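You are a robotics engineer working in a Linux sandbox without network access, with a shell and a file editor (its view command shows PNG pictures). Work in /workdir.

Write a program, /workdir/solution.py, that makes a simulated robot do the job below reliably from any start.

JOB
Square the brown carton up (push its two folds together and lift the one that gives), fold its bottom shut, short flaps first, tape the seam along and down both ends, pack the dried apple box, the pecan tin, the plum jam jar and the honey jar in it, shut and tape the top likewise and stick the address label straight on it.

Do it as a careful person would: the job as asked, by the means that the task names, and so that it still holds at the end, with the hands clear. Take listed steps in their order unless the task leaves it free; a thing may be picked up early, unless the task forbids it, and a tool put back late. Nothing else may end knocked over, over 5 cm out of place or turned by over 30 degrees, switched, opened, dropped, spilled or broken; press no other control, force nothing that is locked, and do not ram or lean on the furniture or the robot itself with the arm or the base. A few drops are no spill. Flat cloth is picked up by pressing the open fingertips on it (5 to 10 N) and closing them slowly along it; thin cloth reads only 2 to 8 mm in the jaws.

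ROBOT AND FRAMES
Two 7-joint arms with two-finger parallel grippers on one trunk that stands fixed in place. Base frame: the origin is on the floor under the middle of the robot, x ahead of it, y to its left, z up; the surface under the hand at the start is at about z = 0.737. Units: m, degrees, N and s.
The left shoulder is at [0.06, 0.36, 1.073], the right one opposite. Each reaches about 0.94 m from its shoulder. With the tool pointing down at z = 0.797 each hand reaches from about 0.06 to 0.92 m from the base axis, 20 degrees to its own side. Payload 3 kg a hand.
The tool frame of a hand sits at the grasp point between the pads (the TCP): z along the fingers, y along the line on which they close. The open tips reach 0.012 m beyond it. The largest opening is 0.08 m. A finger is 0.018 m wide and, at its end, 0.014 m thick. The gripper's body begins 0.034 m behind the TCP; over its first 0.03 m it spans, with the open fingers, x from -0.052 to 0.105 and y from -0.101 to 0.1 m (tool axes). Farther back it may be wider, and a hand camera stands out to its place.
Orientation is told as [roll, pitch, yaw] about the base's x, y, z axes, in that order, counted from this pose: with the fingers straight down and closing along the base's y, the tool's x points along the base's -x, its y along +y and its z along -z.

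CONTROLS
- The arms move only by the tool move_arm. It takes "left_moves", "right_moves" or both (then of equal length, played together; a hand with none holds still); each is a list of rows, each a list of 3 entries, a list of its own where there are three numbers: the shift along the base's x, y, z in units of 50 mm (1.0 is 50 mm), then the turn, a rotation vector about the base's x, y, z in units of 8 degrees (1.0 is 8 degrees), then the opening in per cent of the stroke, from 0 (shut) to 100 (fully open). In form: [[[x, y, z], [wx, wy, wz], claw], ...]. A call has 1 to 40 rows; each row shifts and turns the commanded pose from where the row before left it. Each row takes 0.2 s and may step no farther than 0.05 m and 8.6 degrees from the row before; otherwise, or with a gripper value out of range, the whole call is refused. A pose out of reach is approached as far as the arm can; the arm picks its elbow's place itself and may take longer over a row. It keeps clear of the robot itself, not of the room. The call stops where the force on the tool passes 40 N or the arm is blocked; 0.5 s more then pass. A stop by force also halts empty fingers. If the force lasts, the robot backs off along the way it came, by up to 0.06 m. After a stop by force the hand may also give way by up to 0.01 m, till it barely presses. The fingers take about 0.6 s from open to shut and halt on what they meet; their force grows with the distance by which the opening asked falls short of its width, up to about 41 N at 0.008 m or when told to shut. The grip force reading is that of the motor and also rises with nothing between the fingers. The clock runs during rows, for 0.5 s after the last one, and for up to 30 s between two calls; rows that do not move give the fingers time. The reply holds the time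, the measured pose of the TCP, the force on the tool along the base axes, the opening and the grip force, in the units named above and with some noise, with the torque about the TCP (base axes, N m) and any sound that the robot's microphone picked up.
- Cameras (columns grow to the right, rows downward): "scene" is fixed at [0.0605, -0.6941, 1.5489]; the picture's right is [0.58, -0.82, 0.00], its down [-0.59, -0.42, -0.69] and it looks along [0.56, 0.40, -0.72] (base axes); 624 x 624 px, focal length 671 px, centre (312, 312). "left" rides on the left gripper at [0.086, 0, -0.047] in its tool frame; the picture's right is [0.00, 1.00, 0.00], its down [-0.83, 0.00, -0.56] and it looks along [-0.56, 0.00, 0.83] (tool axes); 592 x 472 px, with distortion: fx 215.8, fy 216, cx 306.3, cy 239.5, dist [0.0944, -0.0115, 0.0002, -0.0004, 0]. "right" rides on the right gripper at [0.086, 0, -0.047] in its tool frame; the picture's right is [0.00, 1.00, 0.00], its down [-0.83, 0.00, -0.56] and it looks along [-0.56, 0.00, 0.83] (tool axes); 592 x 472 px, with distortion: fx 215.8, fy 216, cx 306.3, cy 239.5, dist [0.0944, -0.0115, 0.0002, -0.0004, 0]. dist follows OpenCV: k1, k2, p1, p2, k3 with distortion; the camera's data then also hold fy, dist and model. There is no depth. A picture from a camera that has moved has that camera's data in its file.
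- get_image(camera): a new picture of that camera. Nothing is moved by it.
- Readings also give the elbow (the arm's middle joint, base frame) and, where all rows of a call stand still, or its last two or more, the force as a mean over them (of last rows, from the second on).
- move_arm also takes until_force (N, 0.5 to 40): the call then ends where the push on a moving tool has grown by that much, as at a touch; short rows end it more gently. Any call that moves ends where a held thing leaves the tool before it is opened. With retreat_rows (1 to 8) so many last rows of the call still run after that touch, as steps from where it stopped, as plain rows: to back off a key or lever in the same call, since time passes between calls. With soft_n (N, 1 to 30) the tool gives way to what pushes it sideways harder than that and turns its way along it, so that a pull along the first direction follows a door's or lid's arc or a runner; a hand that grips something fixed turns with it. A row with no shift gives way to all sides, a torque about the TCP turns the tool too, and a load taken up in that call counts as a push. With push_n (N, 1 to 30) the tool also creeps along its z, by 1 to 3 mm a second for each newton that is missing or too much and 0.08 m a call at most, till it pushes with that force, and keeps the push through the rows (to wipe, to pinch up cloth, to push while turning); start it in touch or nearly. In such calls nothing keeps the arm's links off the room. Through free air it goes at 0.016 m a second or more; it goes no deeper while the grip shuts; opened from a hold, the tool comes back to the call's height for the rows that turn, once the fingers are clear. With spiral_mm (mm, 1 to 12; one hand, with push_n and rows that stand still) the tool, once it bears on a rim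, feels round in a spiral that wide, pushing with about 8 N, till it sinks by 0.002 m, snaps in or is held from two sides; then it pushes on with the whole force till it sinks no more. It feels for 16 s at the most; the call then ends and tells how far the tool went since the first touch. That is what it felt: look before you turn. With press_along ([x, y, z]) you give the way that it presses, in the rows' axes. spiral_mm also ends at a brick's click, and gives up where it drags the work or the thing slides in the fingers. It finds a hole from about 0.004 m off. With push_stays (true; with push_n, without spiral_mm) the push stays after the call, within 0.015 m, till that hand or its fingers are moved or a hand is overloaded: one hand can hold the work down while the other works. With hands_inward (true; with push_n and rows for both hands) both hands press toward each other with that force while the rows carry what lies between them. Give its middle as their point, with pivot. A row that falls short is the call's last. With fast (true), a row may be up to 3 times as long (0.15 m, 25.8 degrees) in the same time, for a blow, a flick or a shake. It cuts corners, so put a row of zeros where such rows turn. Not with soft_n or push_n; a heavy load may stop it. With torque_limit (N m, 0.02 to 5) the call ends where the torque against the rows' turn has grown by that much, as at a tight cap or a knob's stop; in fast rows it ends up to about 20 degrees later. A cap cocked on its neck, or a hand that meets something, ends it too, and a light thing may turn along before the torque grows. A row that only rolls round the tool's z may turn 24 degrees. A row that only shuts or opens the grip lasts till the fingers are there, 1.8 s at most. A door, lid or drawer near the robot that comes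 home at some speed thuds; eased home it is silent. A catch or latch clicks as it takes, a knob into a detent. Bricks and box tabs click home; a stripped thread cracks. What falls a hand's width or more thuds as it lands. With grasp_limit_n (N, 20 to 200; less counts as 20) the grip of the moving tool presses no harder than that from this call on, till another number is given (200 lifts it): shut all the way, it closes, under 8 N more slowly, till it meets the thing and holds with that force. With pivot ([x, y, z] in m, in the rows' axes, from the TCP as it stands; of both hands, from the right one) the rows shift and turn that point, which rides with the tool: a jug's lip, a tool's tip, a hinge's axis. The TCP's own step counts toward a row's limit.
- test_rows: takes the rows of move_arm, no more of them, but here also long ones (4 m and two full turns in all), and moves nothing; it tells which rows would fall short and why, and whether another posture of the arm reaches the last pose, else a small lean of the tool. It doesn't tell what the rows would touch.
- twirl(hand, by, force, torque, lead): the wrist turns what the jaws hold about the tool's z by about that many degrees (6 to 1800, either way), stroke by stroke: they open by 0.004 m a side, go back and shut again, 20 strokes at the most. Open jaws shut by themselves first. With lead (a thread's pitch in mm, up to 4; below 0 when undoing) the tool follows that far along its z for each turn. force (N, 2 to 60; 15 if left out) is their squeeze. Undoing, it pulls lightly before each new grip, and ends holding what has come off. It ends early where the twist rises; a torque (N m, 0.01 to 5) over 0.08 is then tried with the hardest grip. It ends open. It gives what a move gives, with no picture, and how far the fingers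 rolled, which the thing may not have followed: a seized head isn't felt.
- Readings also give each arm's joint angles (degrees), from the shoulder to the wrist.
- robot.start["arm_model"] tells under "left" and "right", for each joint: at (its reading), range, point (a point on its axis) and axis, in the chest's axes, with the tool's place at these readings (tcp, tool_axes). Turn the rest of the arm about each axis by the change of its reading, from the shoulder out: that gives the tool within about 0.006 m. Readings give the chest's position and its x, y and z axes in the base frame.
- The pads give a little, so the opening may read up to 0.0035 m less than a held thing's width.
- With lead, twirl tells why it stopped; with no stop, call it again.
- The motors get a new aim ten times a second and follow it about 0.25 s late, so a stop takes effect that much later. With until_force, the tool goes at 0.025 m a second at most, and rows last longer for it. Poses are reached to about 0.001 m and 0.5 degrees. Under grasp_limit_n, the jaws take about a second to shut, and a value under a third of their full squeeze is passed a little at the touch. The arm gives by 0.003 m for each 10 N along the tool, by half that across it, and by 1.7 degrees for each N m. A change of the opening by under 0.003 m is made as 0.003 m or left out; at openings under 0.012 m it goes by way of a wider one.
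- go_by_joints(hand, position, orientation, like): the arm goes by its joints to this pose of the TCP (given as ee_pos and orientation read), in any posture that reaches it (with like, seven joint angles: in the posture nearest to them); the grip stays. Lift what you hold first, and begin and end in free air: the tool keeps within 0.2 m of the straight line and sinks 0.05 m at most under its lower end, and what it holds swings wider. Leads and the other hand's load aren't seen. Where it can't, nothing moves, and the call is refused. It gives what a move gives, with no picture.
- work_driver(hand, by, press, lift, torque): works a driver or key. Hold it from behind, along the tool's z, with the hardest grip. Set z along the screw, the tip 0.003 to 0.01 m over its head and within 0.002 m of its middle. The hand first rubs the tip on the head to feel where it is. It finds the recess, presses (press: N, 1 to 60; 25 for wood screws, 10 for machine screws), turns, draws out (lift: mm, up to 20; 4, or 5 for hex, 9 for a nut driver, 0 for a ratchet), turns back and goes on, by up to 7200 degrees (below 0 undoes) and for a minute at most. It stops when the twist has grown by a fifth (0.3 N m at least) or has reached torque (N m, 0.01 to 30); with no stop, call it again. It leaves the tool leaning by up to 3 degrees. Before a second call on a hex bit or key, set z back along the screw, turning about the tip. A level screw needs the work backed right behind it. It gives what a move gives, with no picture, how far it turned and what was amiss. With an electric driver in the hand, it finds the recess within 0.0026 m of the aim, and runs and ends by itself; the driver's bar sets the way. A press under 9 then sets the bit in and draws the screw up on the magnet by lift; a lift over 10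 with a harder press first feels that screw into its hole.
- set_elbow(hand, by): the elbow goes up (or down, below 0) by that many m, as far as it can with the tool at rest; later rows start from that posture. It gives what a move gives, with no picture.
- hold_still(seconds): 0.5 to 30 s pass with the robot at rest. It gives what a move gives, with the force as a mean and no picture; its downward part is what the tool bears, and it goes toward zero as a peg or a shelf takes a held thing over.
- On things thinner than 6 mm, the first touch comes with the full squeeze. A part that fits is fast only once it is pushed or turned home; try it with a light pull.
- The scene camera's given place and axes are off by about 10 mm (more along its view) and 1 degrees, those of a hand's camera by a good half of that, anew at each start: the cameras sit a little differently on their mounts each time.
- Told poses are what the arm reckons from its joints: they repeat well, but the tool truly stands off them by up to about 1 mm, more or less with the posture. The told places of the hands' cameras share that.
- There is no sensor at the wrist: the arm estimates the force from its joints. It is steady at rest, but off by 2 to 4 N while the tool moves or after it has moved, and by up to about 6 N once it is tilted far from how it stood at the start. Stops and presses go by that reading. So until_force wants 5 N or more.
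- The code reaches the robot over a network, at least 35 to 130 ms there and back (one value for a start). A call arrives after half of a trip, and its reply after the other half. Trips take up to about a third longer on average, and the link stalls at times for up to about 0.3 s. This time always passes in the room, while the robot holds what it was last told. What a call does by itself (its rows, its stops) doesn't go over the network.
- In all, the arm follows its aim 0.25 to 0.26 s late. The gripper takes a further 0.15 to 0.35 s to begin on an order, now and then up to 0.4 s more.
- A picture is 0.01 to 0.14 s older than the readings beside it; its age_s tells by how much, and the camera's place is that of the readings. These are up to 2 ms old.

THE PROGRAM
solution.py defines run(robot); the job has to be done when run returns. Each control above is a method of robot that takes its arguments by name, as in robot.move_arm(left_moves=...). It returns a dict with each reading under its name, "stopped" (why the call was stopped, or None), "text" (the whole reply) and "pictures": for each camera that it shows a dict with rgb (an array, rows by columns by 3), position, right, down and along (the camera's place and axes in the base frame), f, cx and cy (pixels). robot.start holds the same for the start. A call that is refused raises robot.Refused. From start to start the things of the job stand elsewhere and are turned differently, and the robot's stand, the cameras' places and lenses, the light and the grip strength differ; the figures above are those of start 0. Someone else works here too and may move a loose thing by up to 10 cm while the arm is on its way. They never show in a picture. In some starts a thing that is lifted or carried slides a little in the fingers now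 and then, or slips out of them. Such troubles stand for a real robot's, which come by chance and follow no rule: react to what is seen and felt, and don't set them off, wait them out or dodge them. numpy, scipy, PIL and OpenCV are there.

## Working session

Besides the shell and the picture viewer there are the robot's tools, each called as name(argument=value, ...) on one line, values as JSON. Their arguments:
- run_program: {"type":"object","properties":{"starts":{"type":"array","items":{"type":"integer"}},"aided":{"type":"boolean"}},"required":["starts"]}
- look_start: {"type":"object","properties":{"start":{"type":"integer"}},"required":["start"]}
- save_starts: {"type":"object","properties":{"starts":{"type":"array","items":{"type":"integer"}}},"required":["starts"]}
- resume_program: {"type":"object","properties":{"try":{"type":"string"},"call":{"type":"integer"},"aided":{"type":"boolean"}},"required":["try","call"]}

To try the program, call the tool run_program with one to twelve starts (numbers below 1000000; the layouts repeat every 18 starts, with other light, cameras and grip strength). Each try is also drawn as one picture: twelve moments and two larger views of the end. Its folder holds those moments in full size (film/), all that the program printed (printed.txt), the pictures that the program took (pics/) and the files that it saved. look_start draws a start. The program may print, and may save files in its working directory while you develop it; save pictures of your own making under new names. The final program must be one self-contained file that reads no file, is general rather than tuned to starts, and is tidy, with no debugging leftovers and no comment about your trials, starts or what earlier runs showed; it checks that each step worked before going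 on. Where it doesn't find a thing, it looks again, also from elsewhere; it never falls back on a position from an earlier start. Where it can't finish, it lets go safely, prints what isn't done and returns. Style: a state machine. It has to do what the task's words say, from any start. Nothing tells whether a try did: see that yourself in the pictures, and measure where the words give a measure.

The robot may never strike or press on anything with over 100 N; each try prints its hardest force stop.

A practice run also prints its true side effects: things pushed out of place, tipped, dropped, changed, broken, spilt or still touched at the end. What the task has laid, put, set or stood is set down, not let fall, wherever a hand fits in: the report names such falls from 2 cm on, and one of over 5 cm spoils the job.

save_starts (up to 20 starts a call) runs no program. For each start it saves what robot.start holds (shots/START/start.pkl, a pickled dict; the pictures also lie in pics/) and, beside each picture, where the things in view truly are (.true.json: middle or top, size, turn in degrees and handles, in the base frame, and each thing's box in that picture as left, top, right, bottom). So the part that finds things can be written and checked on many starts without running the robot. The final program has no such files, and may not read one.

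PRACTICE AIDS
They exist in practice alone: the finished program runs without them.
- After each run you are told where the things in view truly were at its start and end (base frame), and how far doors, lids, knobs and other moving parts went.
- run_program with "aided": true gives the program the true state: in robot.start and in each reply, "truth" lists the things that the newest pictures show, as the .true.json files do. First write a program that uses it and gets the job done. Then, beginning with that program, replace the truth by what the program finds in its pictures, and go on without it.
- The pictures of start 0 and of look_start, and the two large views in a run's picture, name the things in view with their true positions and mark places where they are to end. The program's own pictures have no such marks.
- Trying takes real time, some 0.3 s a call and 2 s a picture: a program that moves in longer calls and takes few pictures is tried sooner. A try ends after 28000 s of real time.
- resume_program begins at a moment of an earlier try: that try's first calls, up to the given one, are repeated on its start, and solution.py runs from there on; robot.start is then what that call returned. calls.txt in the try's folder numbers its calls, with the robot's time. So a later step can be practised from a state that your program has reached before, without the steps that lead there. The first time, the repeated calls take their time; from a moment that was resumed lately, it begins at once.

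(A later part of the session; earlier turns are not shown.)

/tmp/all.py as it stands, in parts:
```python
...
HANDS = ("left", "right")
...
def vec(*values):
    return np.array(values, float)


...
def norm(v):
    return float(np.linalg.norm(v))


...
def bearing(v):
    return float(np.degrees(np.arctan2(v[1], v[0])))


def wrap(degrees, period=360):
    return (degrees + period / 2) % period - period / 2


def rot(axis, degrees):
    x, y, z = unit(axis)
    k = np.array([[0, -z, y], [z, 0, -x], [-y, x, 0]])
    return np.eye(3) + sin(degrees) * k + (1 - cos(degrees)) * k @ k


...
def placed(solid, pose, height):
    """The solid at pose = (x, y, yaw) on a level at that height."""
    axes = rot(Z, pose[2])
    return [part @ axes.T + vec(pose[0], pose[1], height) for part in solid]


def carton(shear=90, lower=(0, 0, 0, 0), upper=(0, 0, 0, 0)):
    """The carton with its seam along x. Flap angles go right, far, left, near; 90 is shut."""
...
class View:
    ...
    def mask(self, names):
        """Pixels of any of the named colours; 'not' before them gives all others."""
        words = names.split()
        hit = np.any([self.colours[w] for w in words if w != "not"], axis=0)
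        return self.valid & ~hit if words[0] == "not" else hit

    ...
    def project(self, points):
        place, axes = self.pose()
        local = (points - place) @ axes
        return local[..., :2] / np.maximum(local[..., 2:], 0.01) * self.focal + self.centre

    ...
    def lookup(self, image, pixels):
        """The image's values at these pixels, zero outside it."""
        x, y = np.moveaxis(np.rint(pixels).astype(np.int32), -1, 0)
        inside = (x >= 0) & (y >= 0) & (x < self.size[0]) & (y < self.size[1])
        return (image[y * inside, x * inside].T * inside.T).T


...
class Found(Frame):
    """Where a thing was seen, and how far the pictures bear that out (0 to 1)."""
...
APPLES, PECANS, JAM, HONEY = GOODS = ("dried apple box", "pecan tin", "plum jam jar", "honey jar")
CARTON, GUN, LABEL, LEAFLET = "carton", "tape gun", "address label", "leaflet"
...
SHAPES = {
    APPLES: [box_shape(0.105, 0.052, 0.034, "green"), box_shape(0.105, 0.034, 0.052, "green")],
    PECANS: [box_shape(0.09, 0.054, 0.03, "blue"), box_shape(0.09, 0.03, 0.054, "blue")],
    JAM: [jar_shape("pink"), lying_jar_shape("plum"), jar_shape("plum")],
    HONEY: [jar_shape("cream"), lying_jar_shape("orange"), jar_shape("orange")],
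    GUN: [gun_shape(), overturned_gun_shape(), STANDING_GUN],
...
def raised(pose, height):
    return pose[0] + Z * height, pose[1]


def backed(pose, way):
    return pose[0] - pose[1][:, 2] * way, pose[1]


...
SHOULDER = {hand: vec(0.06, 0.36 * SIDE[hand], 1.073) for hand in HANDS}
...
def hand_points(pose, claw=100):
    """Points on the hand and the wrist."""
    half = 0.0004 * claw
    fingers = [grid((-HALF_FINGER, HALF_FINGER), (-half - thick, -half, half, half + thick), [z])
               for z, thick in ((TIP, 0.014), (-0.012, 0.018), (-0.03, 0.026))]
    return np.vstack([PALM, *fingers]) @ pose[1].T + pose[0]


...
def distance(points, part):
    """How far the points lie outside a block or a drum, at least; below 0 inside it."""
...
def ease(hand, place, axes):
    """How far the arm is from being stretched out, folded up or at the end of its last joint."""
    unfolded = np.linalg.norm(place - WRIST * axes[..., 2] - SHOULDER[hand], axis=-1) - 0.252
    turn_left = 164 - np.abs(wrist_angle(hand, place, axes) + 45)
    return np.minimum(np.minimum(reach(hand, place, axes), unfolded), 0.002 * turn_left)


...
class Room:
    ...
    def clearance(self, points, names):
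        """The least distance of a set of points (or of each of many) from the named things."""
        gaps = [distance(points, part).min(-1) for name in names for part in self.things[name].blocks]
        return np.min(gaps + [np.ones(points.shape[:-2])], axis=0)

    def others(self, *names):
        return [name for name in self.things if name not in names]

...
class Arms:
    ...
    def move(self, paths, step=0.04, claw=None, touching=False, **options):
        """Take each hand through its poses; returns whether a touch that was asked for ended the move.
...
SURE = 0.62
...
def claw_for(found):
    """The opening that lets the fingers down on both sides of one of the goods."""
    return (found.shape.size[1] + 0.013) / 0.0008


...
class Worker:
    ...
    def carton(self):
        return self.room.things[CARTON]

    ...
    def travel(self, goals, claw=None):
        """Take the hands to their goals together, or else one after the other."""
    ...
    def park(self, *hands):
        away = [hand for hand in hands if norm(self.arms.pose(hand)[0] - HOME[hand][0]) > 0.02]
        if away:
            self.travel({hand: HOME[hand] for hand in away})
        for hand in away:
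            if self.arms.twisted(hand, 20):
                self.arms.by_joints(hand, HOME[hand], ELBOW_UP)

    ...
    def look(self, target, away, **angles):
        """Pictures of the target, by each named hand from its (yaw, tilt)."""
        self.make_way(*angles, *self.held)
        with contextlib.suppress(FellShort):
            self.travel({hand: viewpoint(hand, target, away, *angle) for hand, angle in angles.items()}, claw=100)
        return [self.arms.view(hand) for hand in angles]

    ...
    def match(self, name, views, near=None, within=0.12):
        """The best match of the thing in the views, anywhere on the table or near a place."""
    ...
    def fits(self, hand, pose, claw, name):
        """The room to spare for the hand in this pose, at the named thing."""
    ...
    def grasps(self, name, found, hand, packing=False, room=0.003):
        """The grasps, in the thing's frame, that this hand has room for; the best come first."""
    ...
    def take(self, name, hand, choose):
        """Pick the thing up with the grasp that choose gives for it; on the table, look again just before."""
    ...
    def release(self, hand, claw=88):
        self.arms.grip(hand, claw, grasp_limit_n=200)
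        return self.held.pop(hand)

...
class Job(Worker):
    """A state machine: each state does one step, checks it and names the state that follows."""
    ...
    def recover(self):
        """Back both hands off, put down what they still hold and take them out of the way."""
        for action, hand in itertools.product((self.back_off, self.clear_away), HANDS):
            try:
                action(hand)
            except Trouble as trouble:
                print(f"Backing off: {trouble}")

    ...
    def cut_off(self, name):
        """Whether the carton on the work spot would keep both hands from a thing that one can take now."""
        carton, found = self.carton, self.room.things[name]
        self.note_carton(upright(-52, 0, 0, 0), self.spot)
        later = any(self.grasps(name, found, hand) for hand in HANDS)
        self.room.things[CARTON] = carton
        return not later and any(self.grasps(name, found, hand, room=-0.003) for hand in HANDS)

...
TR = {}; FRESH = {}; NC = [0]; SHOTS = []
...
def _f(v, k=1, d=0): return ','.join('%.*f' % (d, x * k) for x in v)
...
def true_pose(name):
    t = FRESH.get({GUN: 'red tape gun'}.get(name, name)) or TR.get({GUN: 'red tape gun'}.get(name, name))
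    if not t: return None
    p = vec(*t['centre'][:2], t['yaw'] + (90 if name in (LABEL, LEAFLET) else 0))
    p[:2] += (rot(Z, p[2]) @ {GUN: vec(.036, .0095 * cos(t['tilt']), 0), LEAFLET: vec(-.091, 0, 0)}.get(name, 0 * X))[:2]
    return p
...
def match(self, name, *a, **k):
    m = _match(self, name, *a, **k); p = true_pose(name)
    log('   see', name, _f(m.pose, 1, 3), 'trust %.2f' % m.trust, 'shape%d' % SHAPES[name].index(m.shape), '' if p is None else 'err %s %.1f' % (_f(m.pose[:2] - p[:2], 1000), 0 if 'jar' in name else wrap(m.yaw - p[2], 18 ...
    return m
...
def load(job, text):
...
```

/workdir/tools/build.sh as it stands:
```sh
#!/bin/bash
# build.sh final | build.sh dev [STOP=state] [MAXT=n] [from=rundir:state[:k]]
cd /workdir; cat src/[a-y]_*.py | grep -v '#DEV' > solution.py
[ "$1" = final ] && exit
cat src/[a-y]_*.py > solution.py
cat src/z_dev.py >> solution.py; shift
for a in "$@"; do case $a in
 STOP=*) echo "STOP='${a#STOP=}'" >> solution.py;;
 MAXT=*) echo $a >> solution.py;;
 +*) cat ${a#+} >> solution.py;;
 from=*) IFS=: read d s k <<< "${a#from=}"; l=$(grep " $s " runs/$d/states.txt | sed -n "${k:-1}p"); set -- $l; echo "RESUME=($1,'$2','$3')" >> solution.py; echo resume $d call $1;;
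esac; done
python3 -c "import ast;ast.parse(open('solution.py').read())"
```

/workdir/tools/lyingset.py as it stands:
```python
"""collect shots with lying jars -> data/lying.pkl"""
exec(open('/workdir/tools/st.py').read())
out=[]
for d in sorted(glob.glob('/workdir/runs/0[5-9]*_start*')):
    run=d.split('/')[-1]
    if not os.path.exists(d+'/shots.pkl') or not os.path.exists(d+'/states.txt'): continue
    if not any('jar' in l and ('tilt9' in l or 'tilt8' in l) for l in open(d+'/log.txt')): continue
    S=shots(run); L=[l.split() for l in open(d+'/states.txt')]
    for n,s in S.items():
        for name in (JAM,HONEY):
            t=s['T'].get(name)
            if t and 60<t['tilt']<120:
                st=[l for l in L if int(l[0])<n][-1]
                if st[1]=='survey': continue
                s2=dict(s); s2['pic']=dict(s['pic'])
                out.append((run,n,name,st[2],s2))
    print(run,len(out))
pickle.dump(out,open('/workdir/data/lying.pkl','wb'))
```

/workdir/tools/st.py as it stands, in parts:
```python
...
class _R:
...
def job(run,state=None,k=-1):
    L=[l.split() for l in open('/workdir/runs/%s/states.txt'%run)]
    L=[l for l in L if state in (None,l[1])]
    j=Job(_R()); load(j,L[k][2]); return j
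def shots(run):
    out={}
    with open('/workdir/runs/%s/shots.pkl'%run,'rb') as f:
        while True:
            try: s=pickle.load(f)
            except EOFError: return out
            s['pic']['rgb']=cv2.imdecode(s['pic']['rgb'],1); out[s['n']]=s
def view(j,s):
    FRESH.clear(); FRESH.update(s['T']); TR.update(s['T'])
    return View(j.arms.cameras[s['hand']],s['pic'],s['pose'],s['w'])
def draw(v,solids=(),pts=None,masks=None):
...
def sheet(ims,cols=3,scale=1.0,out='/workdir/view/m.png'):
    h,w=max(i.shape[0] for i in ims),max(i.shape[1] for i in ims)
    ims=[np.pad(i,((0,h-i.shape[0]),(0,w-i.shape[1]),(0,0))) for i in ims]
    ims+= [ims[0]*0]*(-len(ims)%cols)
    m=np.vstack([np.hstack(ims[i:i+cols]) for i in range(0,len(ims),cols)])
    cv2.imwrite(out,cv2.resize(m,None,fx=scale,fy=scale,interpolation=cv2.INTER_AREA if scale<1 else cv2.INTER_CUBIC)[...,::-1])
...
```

```bash
cd /workdir && cat exp/slip.py; sed -i "s/0\[5-9\]\*_start/0[3-9]*_start/" tools/lyingset.py; python3 tools/lyingset.py 2>&1 | tail -12| tr '\n' ' '; cat src/f_plan.py | sed -n 1,220p
```

```text
SL = {'n': 0, 'max': 3, 'rng': None, 'job': None, 'p': .02, 'pin': .025, 'names': GOODS}
_init = Job.__init__
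def init(self, robot):
    _init(self, robot); SL['job'] = self; SL['rng'] = np.random.default_rng(int(1e5 * abs(robot.start['left_ee_pos'][1])) + SL.get('seed', 0))
Job.__init__ = init
_c2 = Arms.call
def call2(self, control, **k):
    j = SL['job']
    if control == 'move_arm' and SL['n'] < SL['max'] and 'until_force' not in k and 'grasp_limit_n' not in k:
        for h, (name, f, g) in j.held.items():
            rows = k.get(h + '_moves')
            if not rows or name not in SL['names'] or len(rows) < 3: continue
            p = self.pose(h)[0].copy()
            for i, r in enumerate(rows):
                p += vec(*r[0]) * .05
                over = j.packing and np.all(np.abs(j.carton.local(p)[:2]) < (.1, .06))
                if SL['rng'].random() < (SL['pin'] if over else SL['p']):
                    SL['n'] += 1; w = min(100, (self.opening(h) + .012) / .0008)
                    r = _c2(self, control, **{h + '_moves': rows[:max(0, i - 1)] + [[a, b, w] for a, b, _ in rows[max(0, i - 1):i + 3]]})
                    t = TR.get({GUN: 'red tape gun'}.get(name, name)); log('SLIP', name, _f(p, 1000), 'over' if over else '')
                    self.grip(h, 0) if 0 else None
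                    return {**r, 'stopped': 'the held thing left the tool'}
    return _c2(self, control, **k)
Arms.call = call2
079_start1082 83 082_start2007 104 
# --------------------------------------------------------------------------- room and reach

SHOULDER = {hand: vec(0.06, 0.36 * SIDE[hand], 1.073) for hand in HANDS}
WRIST = 0.207
PALM = np.vstack([
    grid((-0.03, 0, 0.03), span(0, 0.1, 0.025), (-0.036, -0.07, -0.1)),
    grid((-0.052, 0.055, 0.08, 0.105), (-0.024, 0, 0.024), (-0.035, -0.07)),
    grid((-0.088, -0.06), (-0.03, 0, 0.03), (-0.11, -0.135, -0.16)),
    *(circle(0.046, z) for z in (-0.11, -0.15)),
    *(circle(0.06, z) for z in (-0.18, -0.22, -0.26)),
])


def hand_points(pose, claw=100):
    """Points on the hand and the wrist."""
    half = 0.0004 * claw
    fingers = [grid((-HALF_FINGER, HALF_FINGER), (-half - thick, -half, half, half + thick), [z])
               for z, thick in ((TIP, 0.014), (-0.012, 0.018), (-0.03, 0.026))]
    return np.vstack([PALM, *fingers]) @ pose[1].T + pose[0]


def solid_points(solid):
    """Points along the edges of a solid."""
    points = []
    for part in solid:
        for ends in (np.roll(part, 1, 1), part[::-1]):
            for a, b in zip(part.reshape(-1, 3), ends.reshape(-1, 3)):
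                points.append(np.linspace(a, b, 1 + int(norm(b - a) / 0.025), endpoint=False))
    return np.vstack(points)


def in_tool(points, grasp):
    return (points - grasp[0]) @ grasp[1]


def distance(points, part):
    """How far the points lie outside a block or a drum, at least; below 0 inside it."""
    edges = np.array([part[0, 1], part[0, -1], part[1, 0]]) - part[0, 0]
    size, offsets = np.linalg.norm(edges, axis=1), points - part.mean((0, 1))
    a, b, c = np.moveaxis(np.abs(offsets @ (edges.T / size)) - size / 2, -1, 0)
    if len(part[0]) > 4:
        a = b = np.linalg.norm(np.cross(offsets, unit(edges[2])), axis=-1) - norm(part[0, 0] - part[0].mean(0))
    return np.maximum(np.maximum(a, b), c)


def twist(axes):
    """How far the tool is turned about its fingers, apart from its lean."""
    turn = axes @ DOWN
    return np.degrees(np.arctan2(turn[..., 1, 0] - turn[..., 0, 1], turn[..., 0, 0] + turn[..., 1, 1]))


def wrist_angle(hand, place, axes):
    """About what the last joint reads in this pose."""
    arm = place - SHOULDER[hand]
    ahead = np.degrees(np.arctan2(arm[..., 1], arm[..., 0]))
    aside = axes[..., 1, 2] * cos(ahead) - axes[..., 0, 2] * sin(ahead)
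    return wrap(SIDE[hand] * (twist(axes) - ahead + 85 * aside) + 45) - 45


def reach(hand, place, axes):
    """By how much the arm could stretch farther."""
    arm = place - WRIST * axes[..., 2] - SHOULDER[hand]
    along = (arm * axes[..., 2]).sum(-1)
    return 0.71 - np.hypot(along, np.sqrt((arm ** 2).sum(-1) - along ** 2) - 0.088)


def ease(hand, place, axes):
    """How far the arm is from being stretched out, folded up or at the end of its last joint."""
    unfolded = np.linalg.norm(place - WRIST * axes[..., 2] - SHOULDER[hand], axis=-1) - 0.252
    turn_left = 164 - np.abs(wrist_angle(hand, place, axes) + 45)
    return np.minimum(np.minimum(reach(hand, place, axes), unfolded), 0.002 * turn_left)


def blend(hand, start, goal):
    """Poses on the way from start to goal, with the wrist turning the way that it can go."""
    turn = SIDE[hand] * (wrist_angle(hand, *goal) - wrist_angle(hand, *start))
    turn += wrap(twist(goal[1]) - twist(start[1]) - turn)
    ends = [np.r_[place, rotvec(axes @ DOWN @ rot(Z, -twist(axes))), twist(start[1]) + extra]
            for (place, axes), extra in ((start, 0), (goal, turn))]
    count = 2 + int(max(norm(goal[0] - start[0]) / 0.038, norm((ends[1] - ends[0])[3:]) / 7))
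    return [(v[:3], matrix(v[3:6]) @ rot(Z, v[6]) @ DOWN) for v in np.linspace(*ends, count)]


def within_reach(hand, pose, height):
    """The pose lifted to at least that height and drawn in as far as the arm needs."""
    place, axes = pose
    if place[2] >= height:
        return pose
    place = vec(place[0], place[1], height)
    while reach(hand, place, axes) < 0.012:
        place = place + 0.005 * unit((SHOULDER[hand] - place) * (1, 1, 0))
    return place, axes


def viewpoint(hand, target, away, yaw, tilt):
    """A pose from which the hand's camera looks at target, as near to that yaw and tilt as it can."""
    ahead = bearing(target - SHOULDER[hand])
    for share in np.linspace(0, 1, 11):
        level, slant = heading(yaw + share * wrap(ahead - yaw)), tilt + share * max(0, 55 - tilt)
        along, down = leaning(level, slant), leaning(level, slant + 90)
        axes = np.array([np.cross(down, along), down, along]).T @ CAMERA_AXES.T
        place = target - along * away - axes @ CAMERA_AT
        if ease(hand, place, axes) > 0.02:
            break
    return place, axes


def elbow_room(left, right):
    """How far the left wrist stays from the right arm, with the hands in these poses."""
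    wrist, arm = (place - WRIST * axes[..., 2] - SHOULDER["right"] for place, axes in (left, right))
    return np.cross(arm, wrist)[..., 2] / np.linalg.norm(arm[..., :2], axis=-1) - 0.135


def wrist_room(left):
    """About how much nearer the left hand could come before its wrist is bent back to the stop."""
    place, axes = left
    arm = (place - WRIST * axes[..., 2] - SHOULDER["left"]) * (1, 1, 0)
    length = np.linalg.norm(arm, axis=-1)
    return length - 0.5 * (arm * axes[..., 2]).sum(-1) / length - 0.19


def handle_room(right):
    """How far the end of the held tape gun's handle stays from the right shoulder's post and crosspiece."""
    place, axes = right
    end = place + 0.101 * axes[..., 0] - SHOULDER["right"]
    across = np.cross(Z, place - WRIST * axes[..., 2] - SHOULDER["right"])
    across /= np.linalg.norm(across, axis=-1, keepdims=True)
    nearest = across * np.clip((end * across).sum(-1, keepdims=True), -0.075, 0.075)
    return np.linalg.norm([end - nearest, end * (1, 1, 0)], axis=-1).min(0) - 0.078


def room_inside(points):
    """How far points, in the open carton's frame, stay from its walls and flaps; the right flap is bent out."""
    x, y, z = points[points[:, 2] < TOP_HINGE + FLAP + 0.005].T
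    return np.min([LENGTH / 2 - np.abs(x), WIDTH / 2 - y, WIDTH / 2 + y + np.maximum(0, z - TOP_HINGE)])


class Sweep:
    """The room that a stage of the work needs round the carton, and the poses that it must reach."""

    def __init__(self, poses, points, feet, gaps=()):
        self.poses, self.feet, self.gaps = poses, feet, gaps
        points = np.vstack([points] + [hand_points(pose) for hand in poses for pose in poses[hand]])
        points = points[np.argsort(points[:, 2])]
        _, lowest = np.unique(np.round(points[:, :2] / 0.015), axis=0, return_index=True)
        self.points = points[lowest][points[lowest, 2] < 0.3]


def squaring_sweep():
    squared = Frame((SQUARED_AT, 0, 0), 0)
    poses = {"left": [fold_stop(3, 0), fold_stop(10, 0.06), fold_stop(23, 0.07), fold_stop(46, 0.04, 112, 0.06)],
             "right": [fold_lift(2, -0.015, 15), fold_lift(50, 0, 35, 0.06), fold_lift(135, 0, 35, SQUARE_SHIFT)]}
    for hand in HANDS:
        poses[hand] += squared(stand_clamp(hand, 0, 0, 0.012), stand_clamp(hand, 90, 0, 0.03),
                               short_pair(hand, -10, 0.12), short_pair(hand, 90, 0.05))
    tubes = [placed(lying_carton(shear), (SQUARED_AT + WIDTH / 2 * cos(shear), 0, 0), 0) for shear in (60, 135)]
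    points = solid_points(lying_carton(2) + tubes[0] + tubes[1] + [drum(0.153, 0, SQUARED_AT)])
    feet = np.vstack([grid((-0.205, 0.12), (-0.05, 0.05), [0]), corners_of([block(0.25, 0.18, 0, SQUARED_AT)])])
    return Sweep(poses, points, feet, [(wrist_room, [fold_stop(46, 0.04, 112, 0.06)])])


def closing_sweep():
    poses, flipped = {hand: [] for hand in HANDS}, Frame((FLIP_SHIFT, 0, 0), 0)
    splayed = placed(resting(carton(90, (90,) * 4, (-85, 0, 0, 0))), flipped.pose, 0)
    points = [solid_points(splayed + [block(0.31, 0.18, 0.1, FLIP_SHIFT / 2, z=0.05), block(0.25, 0.18, 0)])]
    for hinge, there in ((BOTTOM_HINGE, Frame((0, 0, 0), 0)), (TOP_HINGE, flipped)):
        poses["left"] += there(seam_hold(hinge, 0.06), edge_hold(hinge, 0))
        for x, z, slope in ((0.147, -0.044, 97), (0.155, 0.1, 97), (-0.136, -0.045, 33), (-0.142, -0.005, 35),
                            (-0.155, -0.04, 45)):
            (place, axes), = there(gun_pose(x, hinge + z, slope))
            poses["right"].append((place, axes))
            points.append(in_tool(solid_points(SHAPES[GUN][0].solid), GUN_GRASP) @ axes.T + place)
    for hand in HANDS:
        poses[hand] += [flip_clamp(hand, turned, 0, 0.012) for turned in (0, 180)]
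        poses[hand] += [flip_clamp(hand, turned, 0.05) for turned in (45, 90, 135)]
        poses[hand] += [long_push(hand, BOTTOM_HINGE, 95, 0.04)]
    poses["left"] += flipped(flap_brace(0, 0.04), long_push("left", TOP_HINGE, -25, 0.08, 88))
    poses["right"] += flipped(long_push("right", TOP_HINGE, -75, 0.1, 75), box_slot(1, 0.02, 0.24),
                              box_slot(-1, 0.03, 0.03), short_push(-1, -10, 0.085, 45), short_push(1, -10, 0.085, 45))
    gaps = [(elbow_room, flipped(seam_hold(0, 0), gun_pose(0.17, 0, 97))),
            (handle_room, [gun_pose(-0.129, 0.145, 33)]), (handle_room, flipped(gun_pose(-0.135, 0.095, 35)))]
    return Sweep(poses, np.vstack(points), corners_of([block(0.25, 0.18, 0)]), gaps)


class Room:
    """The table and what stands on it."""

    def __init__(self, table, top):
        self.table, self.top, self.things = table, top, {}

    def places(self, step, border=0.0):
        """Places (x, y, 0) all over the part of the table that the arms may get to."""
        places = grid(span(0.62, 0.38, step), span(-0.24, 0.8, step), [0])
        return places[distance(places + Z * self.table, self.top) < -border]

    def clearance(self, points, names):
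        """The least distance of a set of points (or of each of many) from the named things."""
        gaps = [distance(points, part).min(-1) for name in names for part in self.things[name].blocks]
        return np.min(gaps + [np.ones(points.shape[:-2])], axis=0)

    def others(self, *names):
        return [name for name in self.things if name not in names]

    def margins(self, sweep, spots):
        """For each spot: the room and reach to spare for the sweep, and how many goods are in its way."""
        origins, turns = spots * (1, 1, 0) + Z * self.table, np.array([rot(Z, yaw) for yaw in spots[:, 2]])
        spare = -distance(origins[:, None] + sweep.feet @ turns.swapaxes(1, 2), self.top).max(1)
        for hand, poses in sweep.poses.items():
            for place, axes in poses:
                spare = np.minimum(spare, ease(hand, origins + turns @ place, turns @ axes))
        for gap, poses in sweep.gaps:
            spare = np.minimum(spare, gap(*((origins + turns @ place, turns @ axes) for place, axes in poses)))
        in_way = np.zeros(len(spots))
        for batch in np.array_split(np.flatnonzero(spare > min(0, spare.max()) - 0.02), 20):
            points = origins[batch, None] + sweep.points @ turns[batch].swapaxes(1, 2)
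            spare[batch] = np.minimum(spare[batch], self.clearance(points, (GUN, LABEL, LEAFLET)))
            in_way[batch] = sum(self.clearance(points, [name]) < 0.01 for name in GOODS if name in self.things)
        return spare, in_way
```

```bash
cd /workdir && cat > /tmp/a.py <<'E'
exec(open('/workdir/tools/st.py').read())
np.set_printoptions(precision=3,suppress=True)
j=job('082_start2007','square'); S=shots('082_start2007')
for s in S.values(): TR.update(s['T'])
print({k:v for k,v in TR['label feeder'].items() if k!='box'}); print(TR[JAM])
f=j.room.things[JAM]; print(f.pose, j.room.things[LABEL].pose, j.room.things[LABEL].blocks[0].mean((0,1)))
for h in HANDS:
  for g in j.grasps(JAM,f,h,room=-0.02):
    p=f(g)[0]; print(h,g[0],g[1][:,2],g[1][:,0],'%.4f'%j.fits(h,p,claw_for(f),JAM),'ease %.3f'%ease(h,*p), {n:round(float(j.room.clearance(hand_points(p,claw_for(f)),[n])),4) for n in (LABEL,HONEY,LEAFLET)})
print(j.cut_off(JAM))
import json
for n in ('196','202'): print(json.load(open('/workdir/runs/080_start2007/pics/%s_left.json'%n)))
E
python3 /tmp/a.py; sed -n 158,190p runs/080_start2007/calls.txt | tr '\n' ';'; cat src/g_arms.py; grep -n "def box_grasp" -A6 src/e_poses.py
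```

```text
{'name': 'label feeder', 'centre': [0.746, 0.028, 0.787], 'size': [0.12, 0.118, 0.075], 'yaw': -77.0, 'tilt': 0, 'foot_top_z': [0.749, 0.824]}
{'name': 'plum jam jar', 'centre': [0.837, 0.138, 0.775], 'size': [0.051, 0.051, 0.057], 'yaw': 122.0, 'tilt': 90, 'foot_top_z': [0.739, 0.81]}
[ 0.836  0.14  34.262] [ 0.721  0.024 10.54 ] [0.735 0.027 0.789]
left [0.    0.    0.031] [ 0.259  0.    -0.966] [0.966 0.    0.259] 0.0041 ease 0.016 {'address label': 0.0041, 'honey jar': 0.0575, 'leaflet': 0.1043}
left [0.    0.    0.031] [ 0.5    0.    -0.866] [0.866 0.    0.5  ] -0.0124 ease 0.037 {'address label': -0.0124, 'honey jar': 0.0422, 'leaflet': 0.0925}
False
{'position': [0.8776, 0.162, 0.925], 'right': [0.4981, -0.8671, -0.0052], 'down': [-0.8176, -0.4717, 0.33], 'along': [-0.2886, -0.1601, -0.944], 'f': 215.8, 'cx': 306.3, 'cy': 239.5, 'fy': 216.0, 'dist': [0.0944, -0.0115, 0.0002, -0.0004, 0], 'model': 'radial', 'age_s': 0.02}
{'position': [0.8791, 0.1667, 0.9252], 'right': [0.5524, -0.8336, -0.0029], 'down': [-0.7879, -0.5233, 0.3247], 'along': [-0.2723, -0.1771, -0.9458], 'f': 215.8, 'cx': 306.3, 'cy': 239.5, 'fy': 216.0, 'dist': [0.0944, -0.0115, 0.0002, -0.0004, 0], 'model': 'radial', 'age_s': 0.045}
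158 352.5 s move_arm;159 356.4 s move_arm;160 356.4 s get_image;161 362.1 s move_arm;162 362.1 s get_image;163 363.9 s move_arm;164 366.9 s move_arm;165 368.3 s move_arm;166 369.8 s move_arm;167 369.8 s get_image;168 371.6 s move_arm;169 374.6 s move_arm;170 376.0 s move_arm;171 377.7 s move_arm;172 377.8 s get_image;173 379.4 s move_arm;174 382.5 s move_arm;175 383.9 s move_arm;176 385.6 s move_arm;177 385.7 s get_image;178 387.3 s move_arm;179 390.4 s move_arm;180 391.8 s move_arm;181 393.3 s move_arm;182 393.4 s get_image;183 395.2 s move_arm;184 398.1 s move_arm;185 399.5 s move_arm;186 400.6 s move_arm;187 405.8 s move_arm;188 411.2 s move_arm;189 411.2 s get_image;190 411.4 s get_image;
# --------------------------------------------------------------------------- the arms

HOME = {"left": (vec(0.37, 0.5, 1.1), DOWN), "right": (vec(0.39, -0.64, 1.1), DOWN)}
ELBOW_UP = [0, -4, 0, 128, 0, 55, 0]
MOST_ROWS = 40


class Arms:
    """Cuts paths of poses into rows, sends them and keeps the newest readings."""

    def __init__(self, robot):
        self.robot, self.reading = robot, dict(robot.start)
        self.cameras = {hand: Camera() for hand in HANDS}
        self.claw = dict.fromkeys(HANDS, 100)
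        self.aim = {hand: self.pose(hand) for hand in HANDS}
        self.heard = ""

    def pose(self, hand):
        turn = Rotation.from_euler("xyz", self.reading[hand + "_orientation"], degrees=True)
        return vec(*self.reading[hand + "_ee_pos"]), turn.as_matrix() @ DOWN

    def force(self, hand):
        return vec(*self.reading[hand + "_force"])

    def opening(self, hand):
        return self.reading[hand + "_grip_width"]

    def call(self, control, **arguments):
        try:
            reply = getattr(self.robot, control)(**arguments)
        except self.robot.Refused as refusal:
            raise Trouble(f"{control} was refused: {refusal}") from refusal
        self.reading.update(reply)
        self.heard += " ".join(line for line in reply["text"].splitlines() if "heard" in line)
        return reply

    def move(self, paths, step=0.04, claw=None, touching=False, **options):
        """Take each hand through its poses; returns whether a touch that was asked for ended the move.

        With touching, the path goes on from the last aim, so that a press is kept as it is.
        """
        here = {hand: self.aim[hand] if touching else self.pose(hand) for hand in paths}
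        rows = {hand: [] for hand in paths}
        if claw is not None:
            self.claw.update(dict.fromkeys(paths, claw))
        for k in range(max(map(len, paths.values()))):
            there = {hand: path[min(k, len(path) - 1)] for hand, path in paths.items()}
            change = {h: (there[h][0] - here[h][0], rotvec(there[h][1] @ here[h][1].T)) for h in paths}
            count = 1 + int(max(max(norm(shift) / step, norm(turn) / 8.2) for shift, turn in change.values()))
            for hand, (shift, turn) in change.items():
                row = [(shift / count / 0.05).tolist(), (turn / count / 8).tolist(), float(self.claw[hand])]
                rows[hand] += [row] * count
            here = there
        self.aim.update(here)
        allowed = 0.03
        for first in range(0, max(map(len, rows.values())), MOST_ROWS):
            part = {hand + "_moves": rows[hand][first:first + MOST_ROWS] for hand in paths}
            stopped = self.call("move_arm", **part, **options)["stopped"]
            if "out of reach" in self.reading["text"]:
                allowed = 0.01
            if stopped:
                self.aim.update({hand: self.pose(hand) for hand in paths})
                if "until_force" in options and "left the tool" not in stopped:
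                    return True
                raise Trouble(stopped)
        for hand in paths:
            if norm(self.pose(hand)[0] - here[hand][0]) > allowed:
                self.aim.update({hand: self.pose(hand) for hand in paths})
                raise FellShort(f"the {hand} hand did not get where it was sent")
        return False

    def grip(self, hand, claw, **options):
        self.move({hand: [self.aim[hand]] * 2}, claw=claw, touching=True, **options)

    def press(self, hand, force):
        """Sink in small steps until the hand bears down with that force; returns how far its aim sank."""
        start = self.aim[hand][0][2]
        for _ in range(10):
            missing = force - self.force(hand)[2]
            if abs(missing) < 1 + force / 10:
                return start - self.aim[hand][0][2]
            self.move({hand: [raised(self.aim[hand], -np.clip(missing / 3000, -0.004, 0.004))]}, touching=True)
        raise Trouble(f"the {hand} hand found nothing to press on")

    def wait(self, seconds):
        self.call("hold_still", seconds=seconds)

    def twisted(self, hand, degrees):
        joints = self.reading[hand + "_joint angles"]
        return max(abs(joints[2]), abs(joints[4])) > degrees

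    def by_joints(self, hand, pose, posture):
        angles = Rotation.from_matrix(pose[1] @ DOWN).as_euler("xyz", degrees=True)
        self.call("go_by_joints", hand=hand, position=pose[0].tolist(), orientation=angles.tolist(), like=posture)
        self.aim[hand] = pose

    def raise_elbows(self, hands):
        """Bring elbows that have swung aside back up, away from the trunk and the table."""
        for hand in hands:
            arm = backed(self.pose(hand), WRIST)[0] - SHOULDER[hand]
            if abs(heading(bearing(arm) + 90) @ (self.reading[hand + "_elbow"] - SHOULDER[hand])) > 0.1:
                self.call("set_elbow", hand=hand, by=0.3)

    def view(self, hand):
        picture = self.call("get_image", camera=hand)["pictures"][hand]
        return View(self.cameras[hand], picture, self.pose(hand), self.opening(hand))

140:def box_grasp(height, turn, lean=0, offset=0.006):
141-    camera = heading(turn)
142-    return Z * height - camera * offset, tool(leaning(-camera, lean), camera)
143-
144-
145-def box_slot(end, along, height, lean=0):
146-    """The right hand across the open carton, with its camera to the left."""
```

```bash
cd /workdir && cat > tools/lying.py <<'E'
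"""evaluate lying jar matches; arg 'v' draws crops"""
exec(open('/workdir/tools/st.py').read())
log=lambda *a:0
D=pickle.load(open('/workdir/data/lying.pkl','rb')); ims=[]; seen=set(); R=[]
for run,n,name,st,s in D:
    j=Job(_R()); load(j,st); v=view(j,s); t=s['T'][name]; c=vec(*t['centre']); px=v.project(c)
    key=(run,name,*np.round(np.r_[v.told_place,c]/.03))
    if key in seen or not v.lookup(cv2.erode(v.valid.astype(np.uint8),np.ones((25,25))),px[None])[0] or norm(c-v.told_place)>.55: continue
    seen.add(key)
    if CARTON in j.room.things and distance(np.linspace(c,v.told_place,40),j.carton.blocks[0]).min()<0.01: continue
    for g in GOODS:
        if g in TR and g in j.room.things and g!=name: j.room.things[g]=Found(SHAPES[g][0],true_pose(g),j.room.table,1)
    m=j.match(name,[v]); near=j.match(name,[v],c,.03)
    ok=norm((m.origin-c)[:2])<.012 and m.shape is SHAPES[name][1]
    R.append((ok and m.trust>SURE, not ok and m.trust>SURE, near.trust))
    if 'q' not in sys.argv or not R[-1][0]: print(len(ims),run[-4:],n,name[:4],'d%.2f'%norm(c-v.told_place),'OK' if ok else 'no','%.2f'%m.trust,'near %.2f s%d'%(near.trust,SHAPES[name].index(near.shape)),_f((near.origin-c)[:2],1000),'yaw %.0f'%wrap(near.yaw-t['yaw']+90,180))
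    else: continue
    h=int(.06*216/norm(c-v.told_place)*1.1)
    a=draw(v,[placed(near.shape.solid,near.pose,j.room.table)] if 0 else ()); b=a.copy(); b[v.mask('table')]=(0,90,90); b[v.mask('white')]=255; b[v.mask('red' if name==JAM else 'cream')]=(255,0,0); b[v.mask('plum' if name==JAM else 'orange')]=(255,0,255)
    ims.append(cv2.putText(np.vstack([cv2.resize(cv2.getRectSubPix(i,(2*h,2*h),tuple(px)),(130,130),interpolation=cv2.INTER_CUBIC) for i in (a,b)]),str(len(ims)),(2,14),0,.5,(255,255,0),1))
R=np.array(R); print('found',R[:,0].sum(),'false',R[:,1].sum(),'of',len(R),'mean trust %.2f'%R[:,2].mean())
if ims: sheet(ims,12)
E
python3 tools/lying.py
```

```text
0 1082 48 hone d0.41 OK 0.78 near 0.78 s1 -5,1 yaw 0
1 1082 62 hone d0.40 OK 0.77 near 0.77 s1 -5,0 yaw -1
2 1082 207 hone d0.52 no 0.61 near 0.61 s2 2,-19 yaw -18
3 1082 257 hone d0.36 OK 0.65 near 0.65 s1 -3,0 yaw -1
4 1082 263 hone d0.17 OK 0.58 near 0.58 s1 1,-5 yaw 10
5 1082 304 hone d0.42 OK 0.56 near 0.56 s1 5,-8 yaw 70
6 1082 317 hone d0.35 no 0.61 near 0.58 s2 3,-1 yaw -18
7 1082 323 hone d0.25 OK 0.61 near 0.61 s1 2,-6 yaw -19
8 1082 327 hone d0.36 OK 0.67 near 0.67 s1 -4,2 yaw -0
9 1082 355 hone d0.38 no 0.66 near 0.66 s2 0,1 yaw -18
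10 1082 373 hone d0.39 OK 0.75 near 0.75 s1 -4,-0 yaw -1
11 1082 385 hone d0.36 OK 0.74 near 0.74 s1 -4,0 yaw 0
12 1082 406 hone d0.36 OK 0.64 near 0.64 s1 -2,1 yaw -1
13 1082 413 hone d0.16 OK 0.66 near 0.66 s1 -5,0 yaw 0
14 2007 106 plum d0.37 OK 0.71 near 0.71 s1 -1,2 yaw -3
15 2007 108 plum d0.42 OK 0.45 near 0.45 s1 -4,0 yaw 75
16 2007 121 plum d0.50 no 0.58 near 0.55 s1 1,1 yaw -4
17 2007 127 plum d0.36 no 0.49 near 0.49 s1 -0,-9 yaw -81
18 2007 141 plum d0.37 OK 0.71 near 0.71 s1 -1,2 yaw 2
found 10.0 false 1.0 of 19 mean trust 0.64
```

View /workdir/view/m.png

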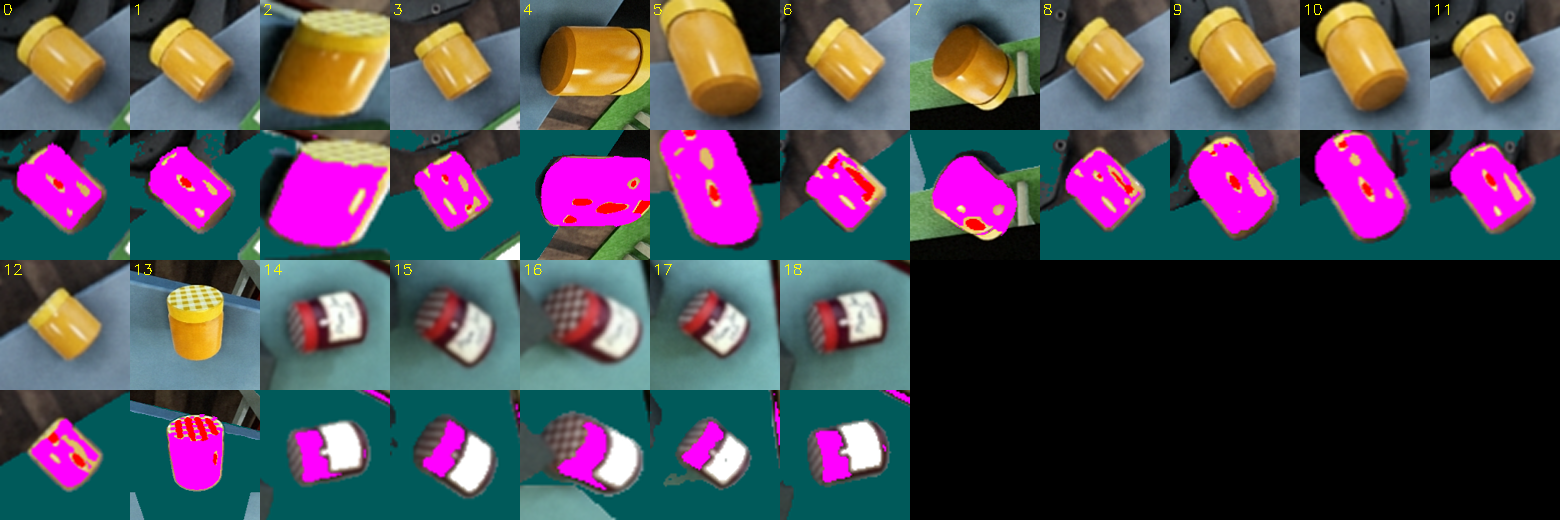

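```bash
cd /workdir && cat > exp/tip.py <<'E'

_survey = Job.survey
def survey(self):
    nxt = _survey(self); room = self.room
    rng = np.random.default_rng(int(1e5 * abs(self.arms.robot.start['left_ee_pos'][1])))
    for name in (JAM, HONEY):
        f = room.things[name]; ways = []
        for hand in HANDS:
            for g in self.grasps(name, f, hand, room=0.006):
                if g[1][2, 2] < -.999: ways.append((hand, g))
        places = room.places(0.02, 0.07); plan = None
        for _ in range(3000):
            if not ways: break
            hand, g = ways[rng.integers(len(ways))]; p = places[rng.integers(len(places))] + Z * rng.uniform(-180, 180)
            if norm((p - f.pose)[:2]) > .4: continue
            place, axes = Found(f.shape, p, room.table, 1)(g)[0]; pose = (place + Z * .007, rot(axes[:, 1], 58) @ axes)
            if pose[1][2, 0] < 0: pose = (pose[0], rot(axes[:, 1], -58) @ axes)
            if self.fits(hand, pose, 100, name) > .012 and room.clearance(place[None] - Z * .03, room.others(name)) > .05: plan = hand, g, pose; break
        if not plan: continue
        hand, g, pose = plan
        try:
            self.take(name, hand, lambda f: g)
            self.travel({hand: raised(pose, .04)}); self.arms.move({hand: [pose]}, .01)
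            _, f, _ = self.release(hand, 100); self.arms.move({hand: [raised(backed(pose, .04), .05)]}, .02)
        except Trouble as e:
            log('TIPFAIL', e); self.recover(); continue
        room.things[name] = Found(SHAPES[name][1], [*pose[0][:2], bearing(-pose[1][:, 2])], room.table, 1)
        c = room.things[name].origin
        for h in sorted(HANDS, key=lambda h: h != hand):
            if norm((c - SHOULDER[h])[:2]) > .8: continue
            for away, tilt in ((.38, 10), (.42, 12), (.19, 30), (.2, 20)):
                self.look(c + rng.normal(size=3) * (1, 1, 0) * (.1 if away > .4 else .01), away, **{h: (bearing(c - SHOULDER[h]) + rng.uniform(-100, 100), tilt)})
    self.park(*HANDS)
    return nxt
Job.survey = survey
E
tools/build.sh dev STOP=lay_out +exp/tip.py
```

```text
(no output)
```

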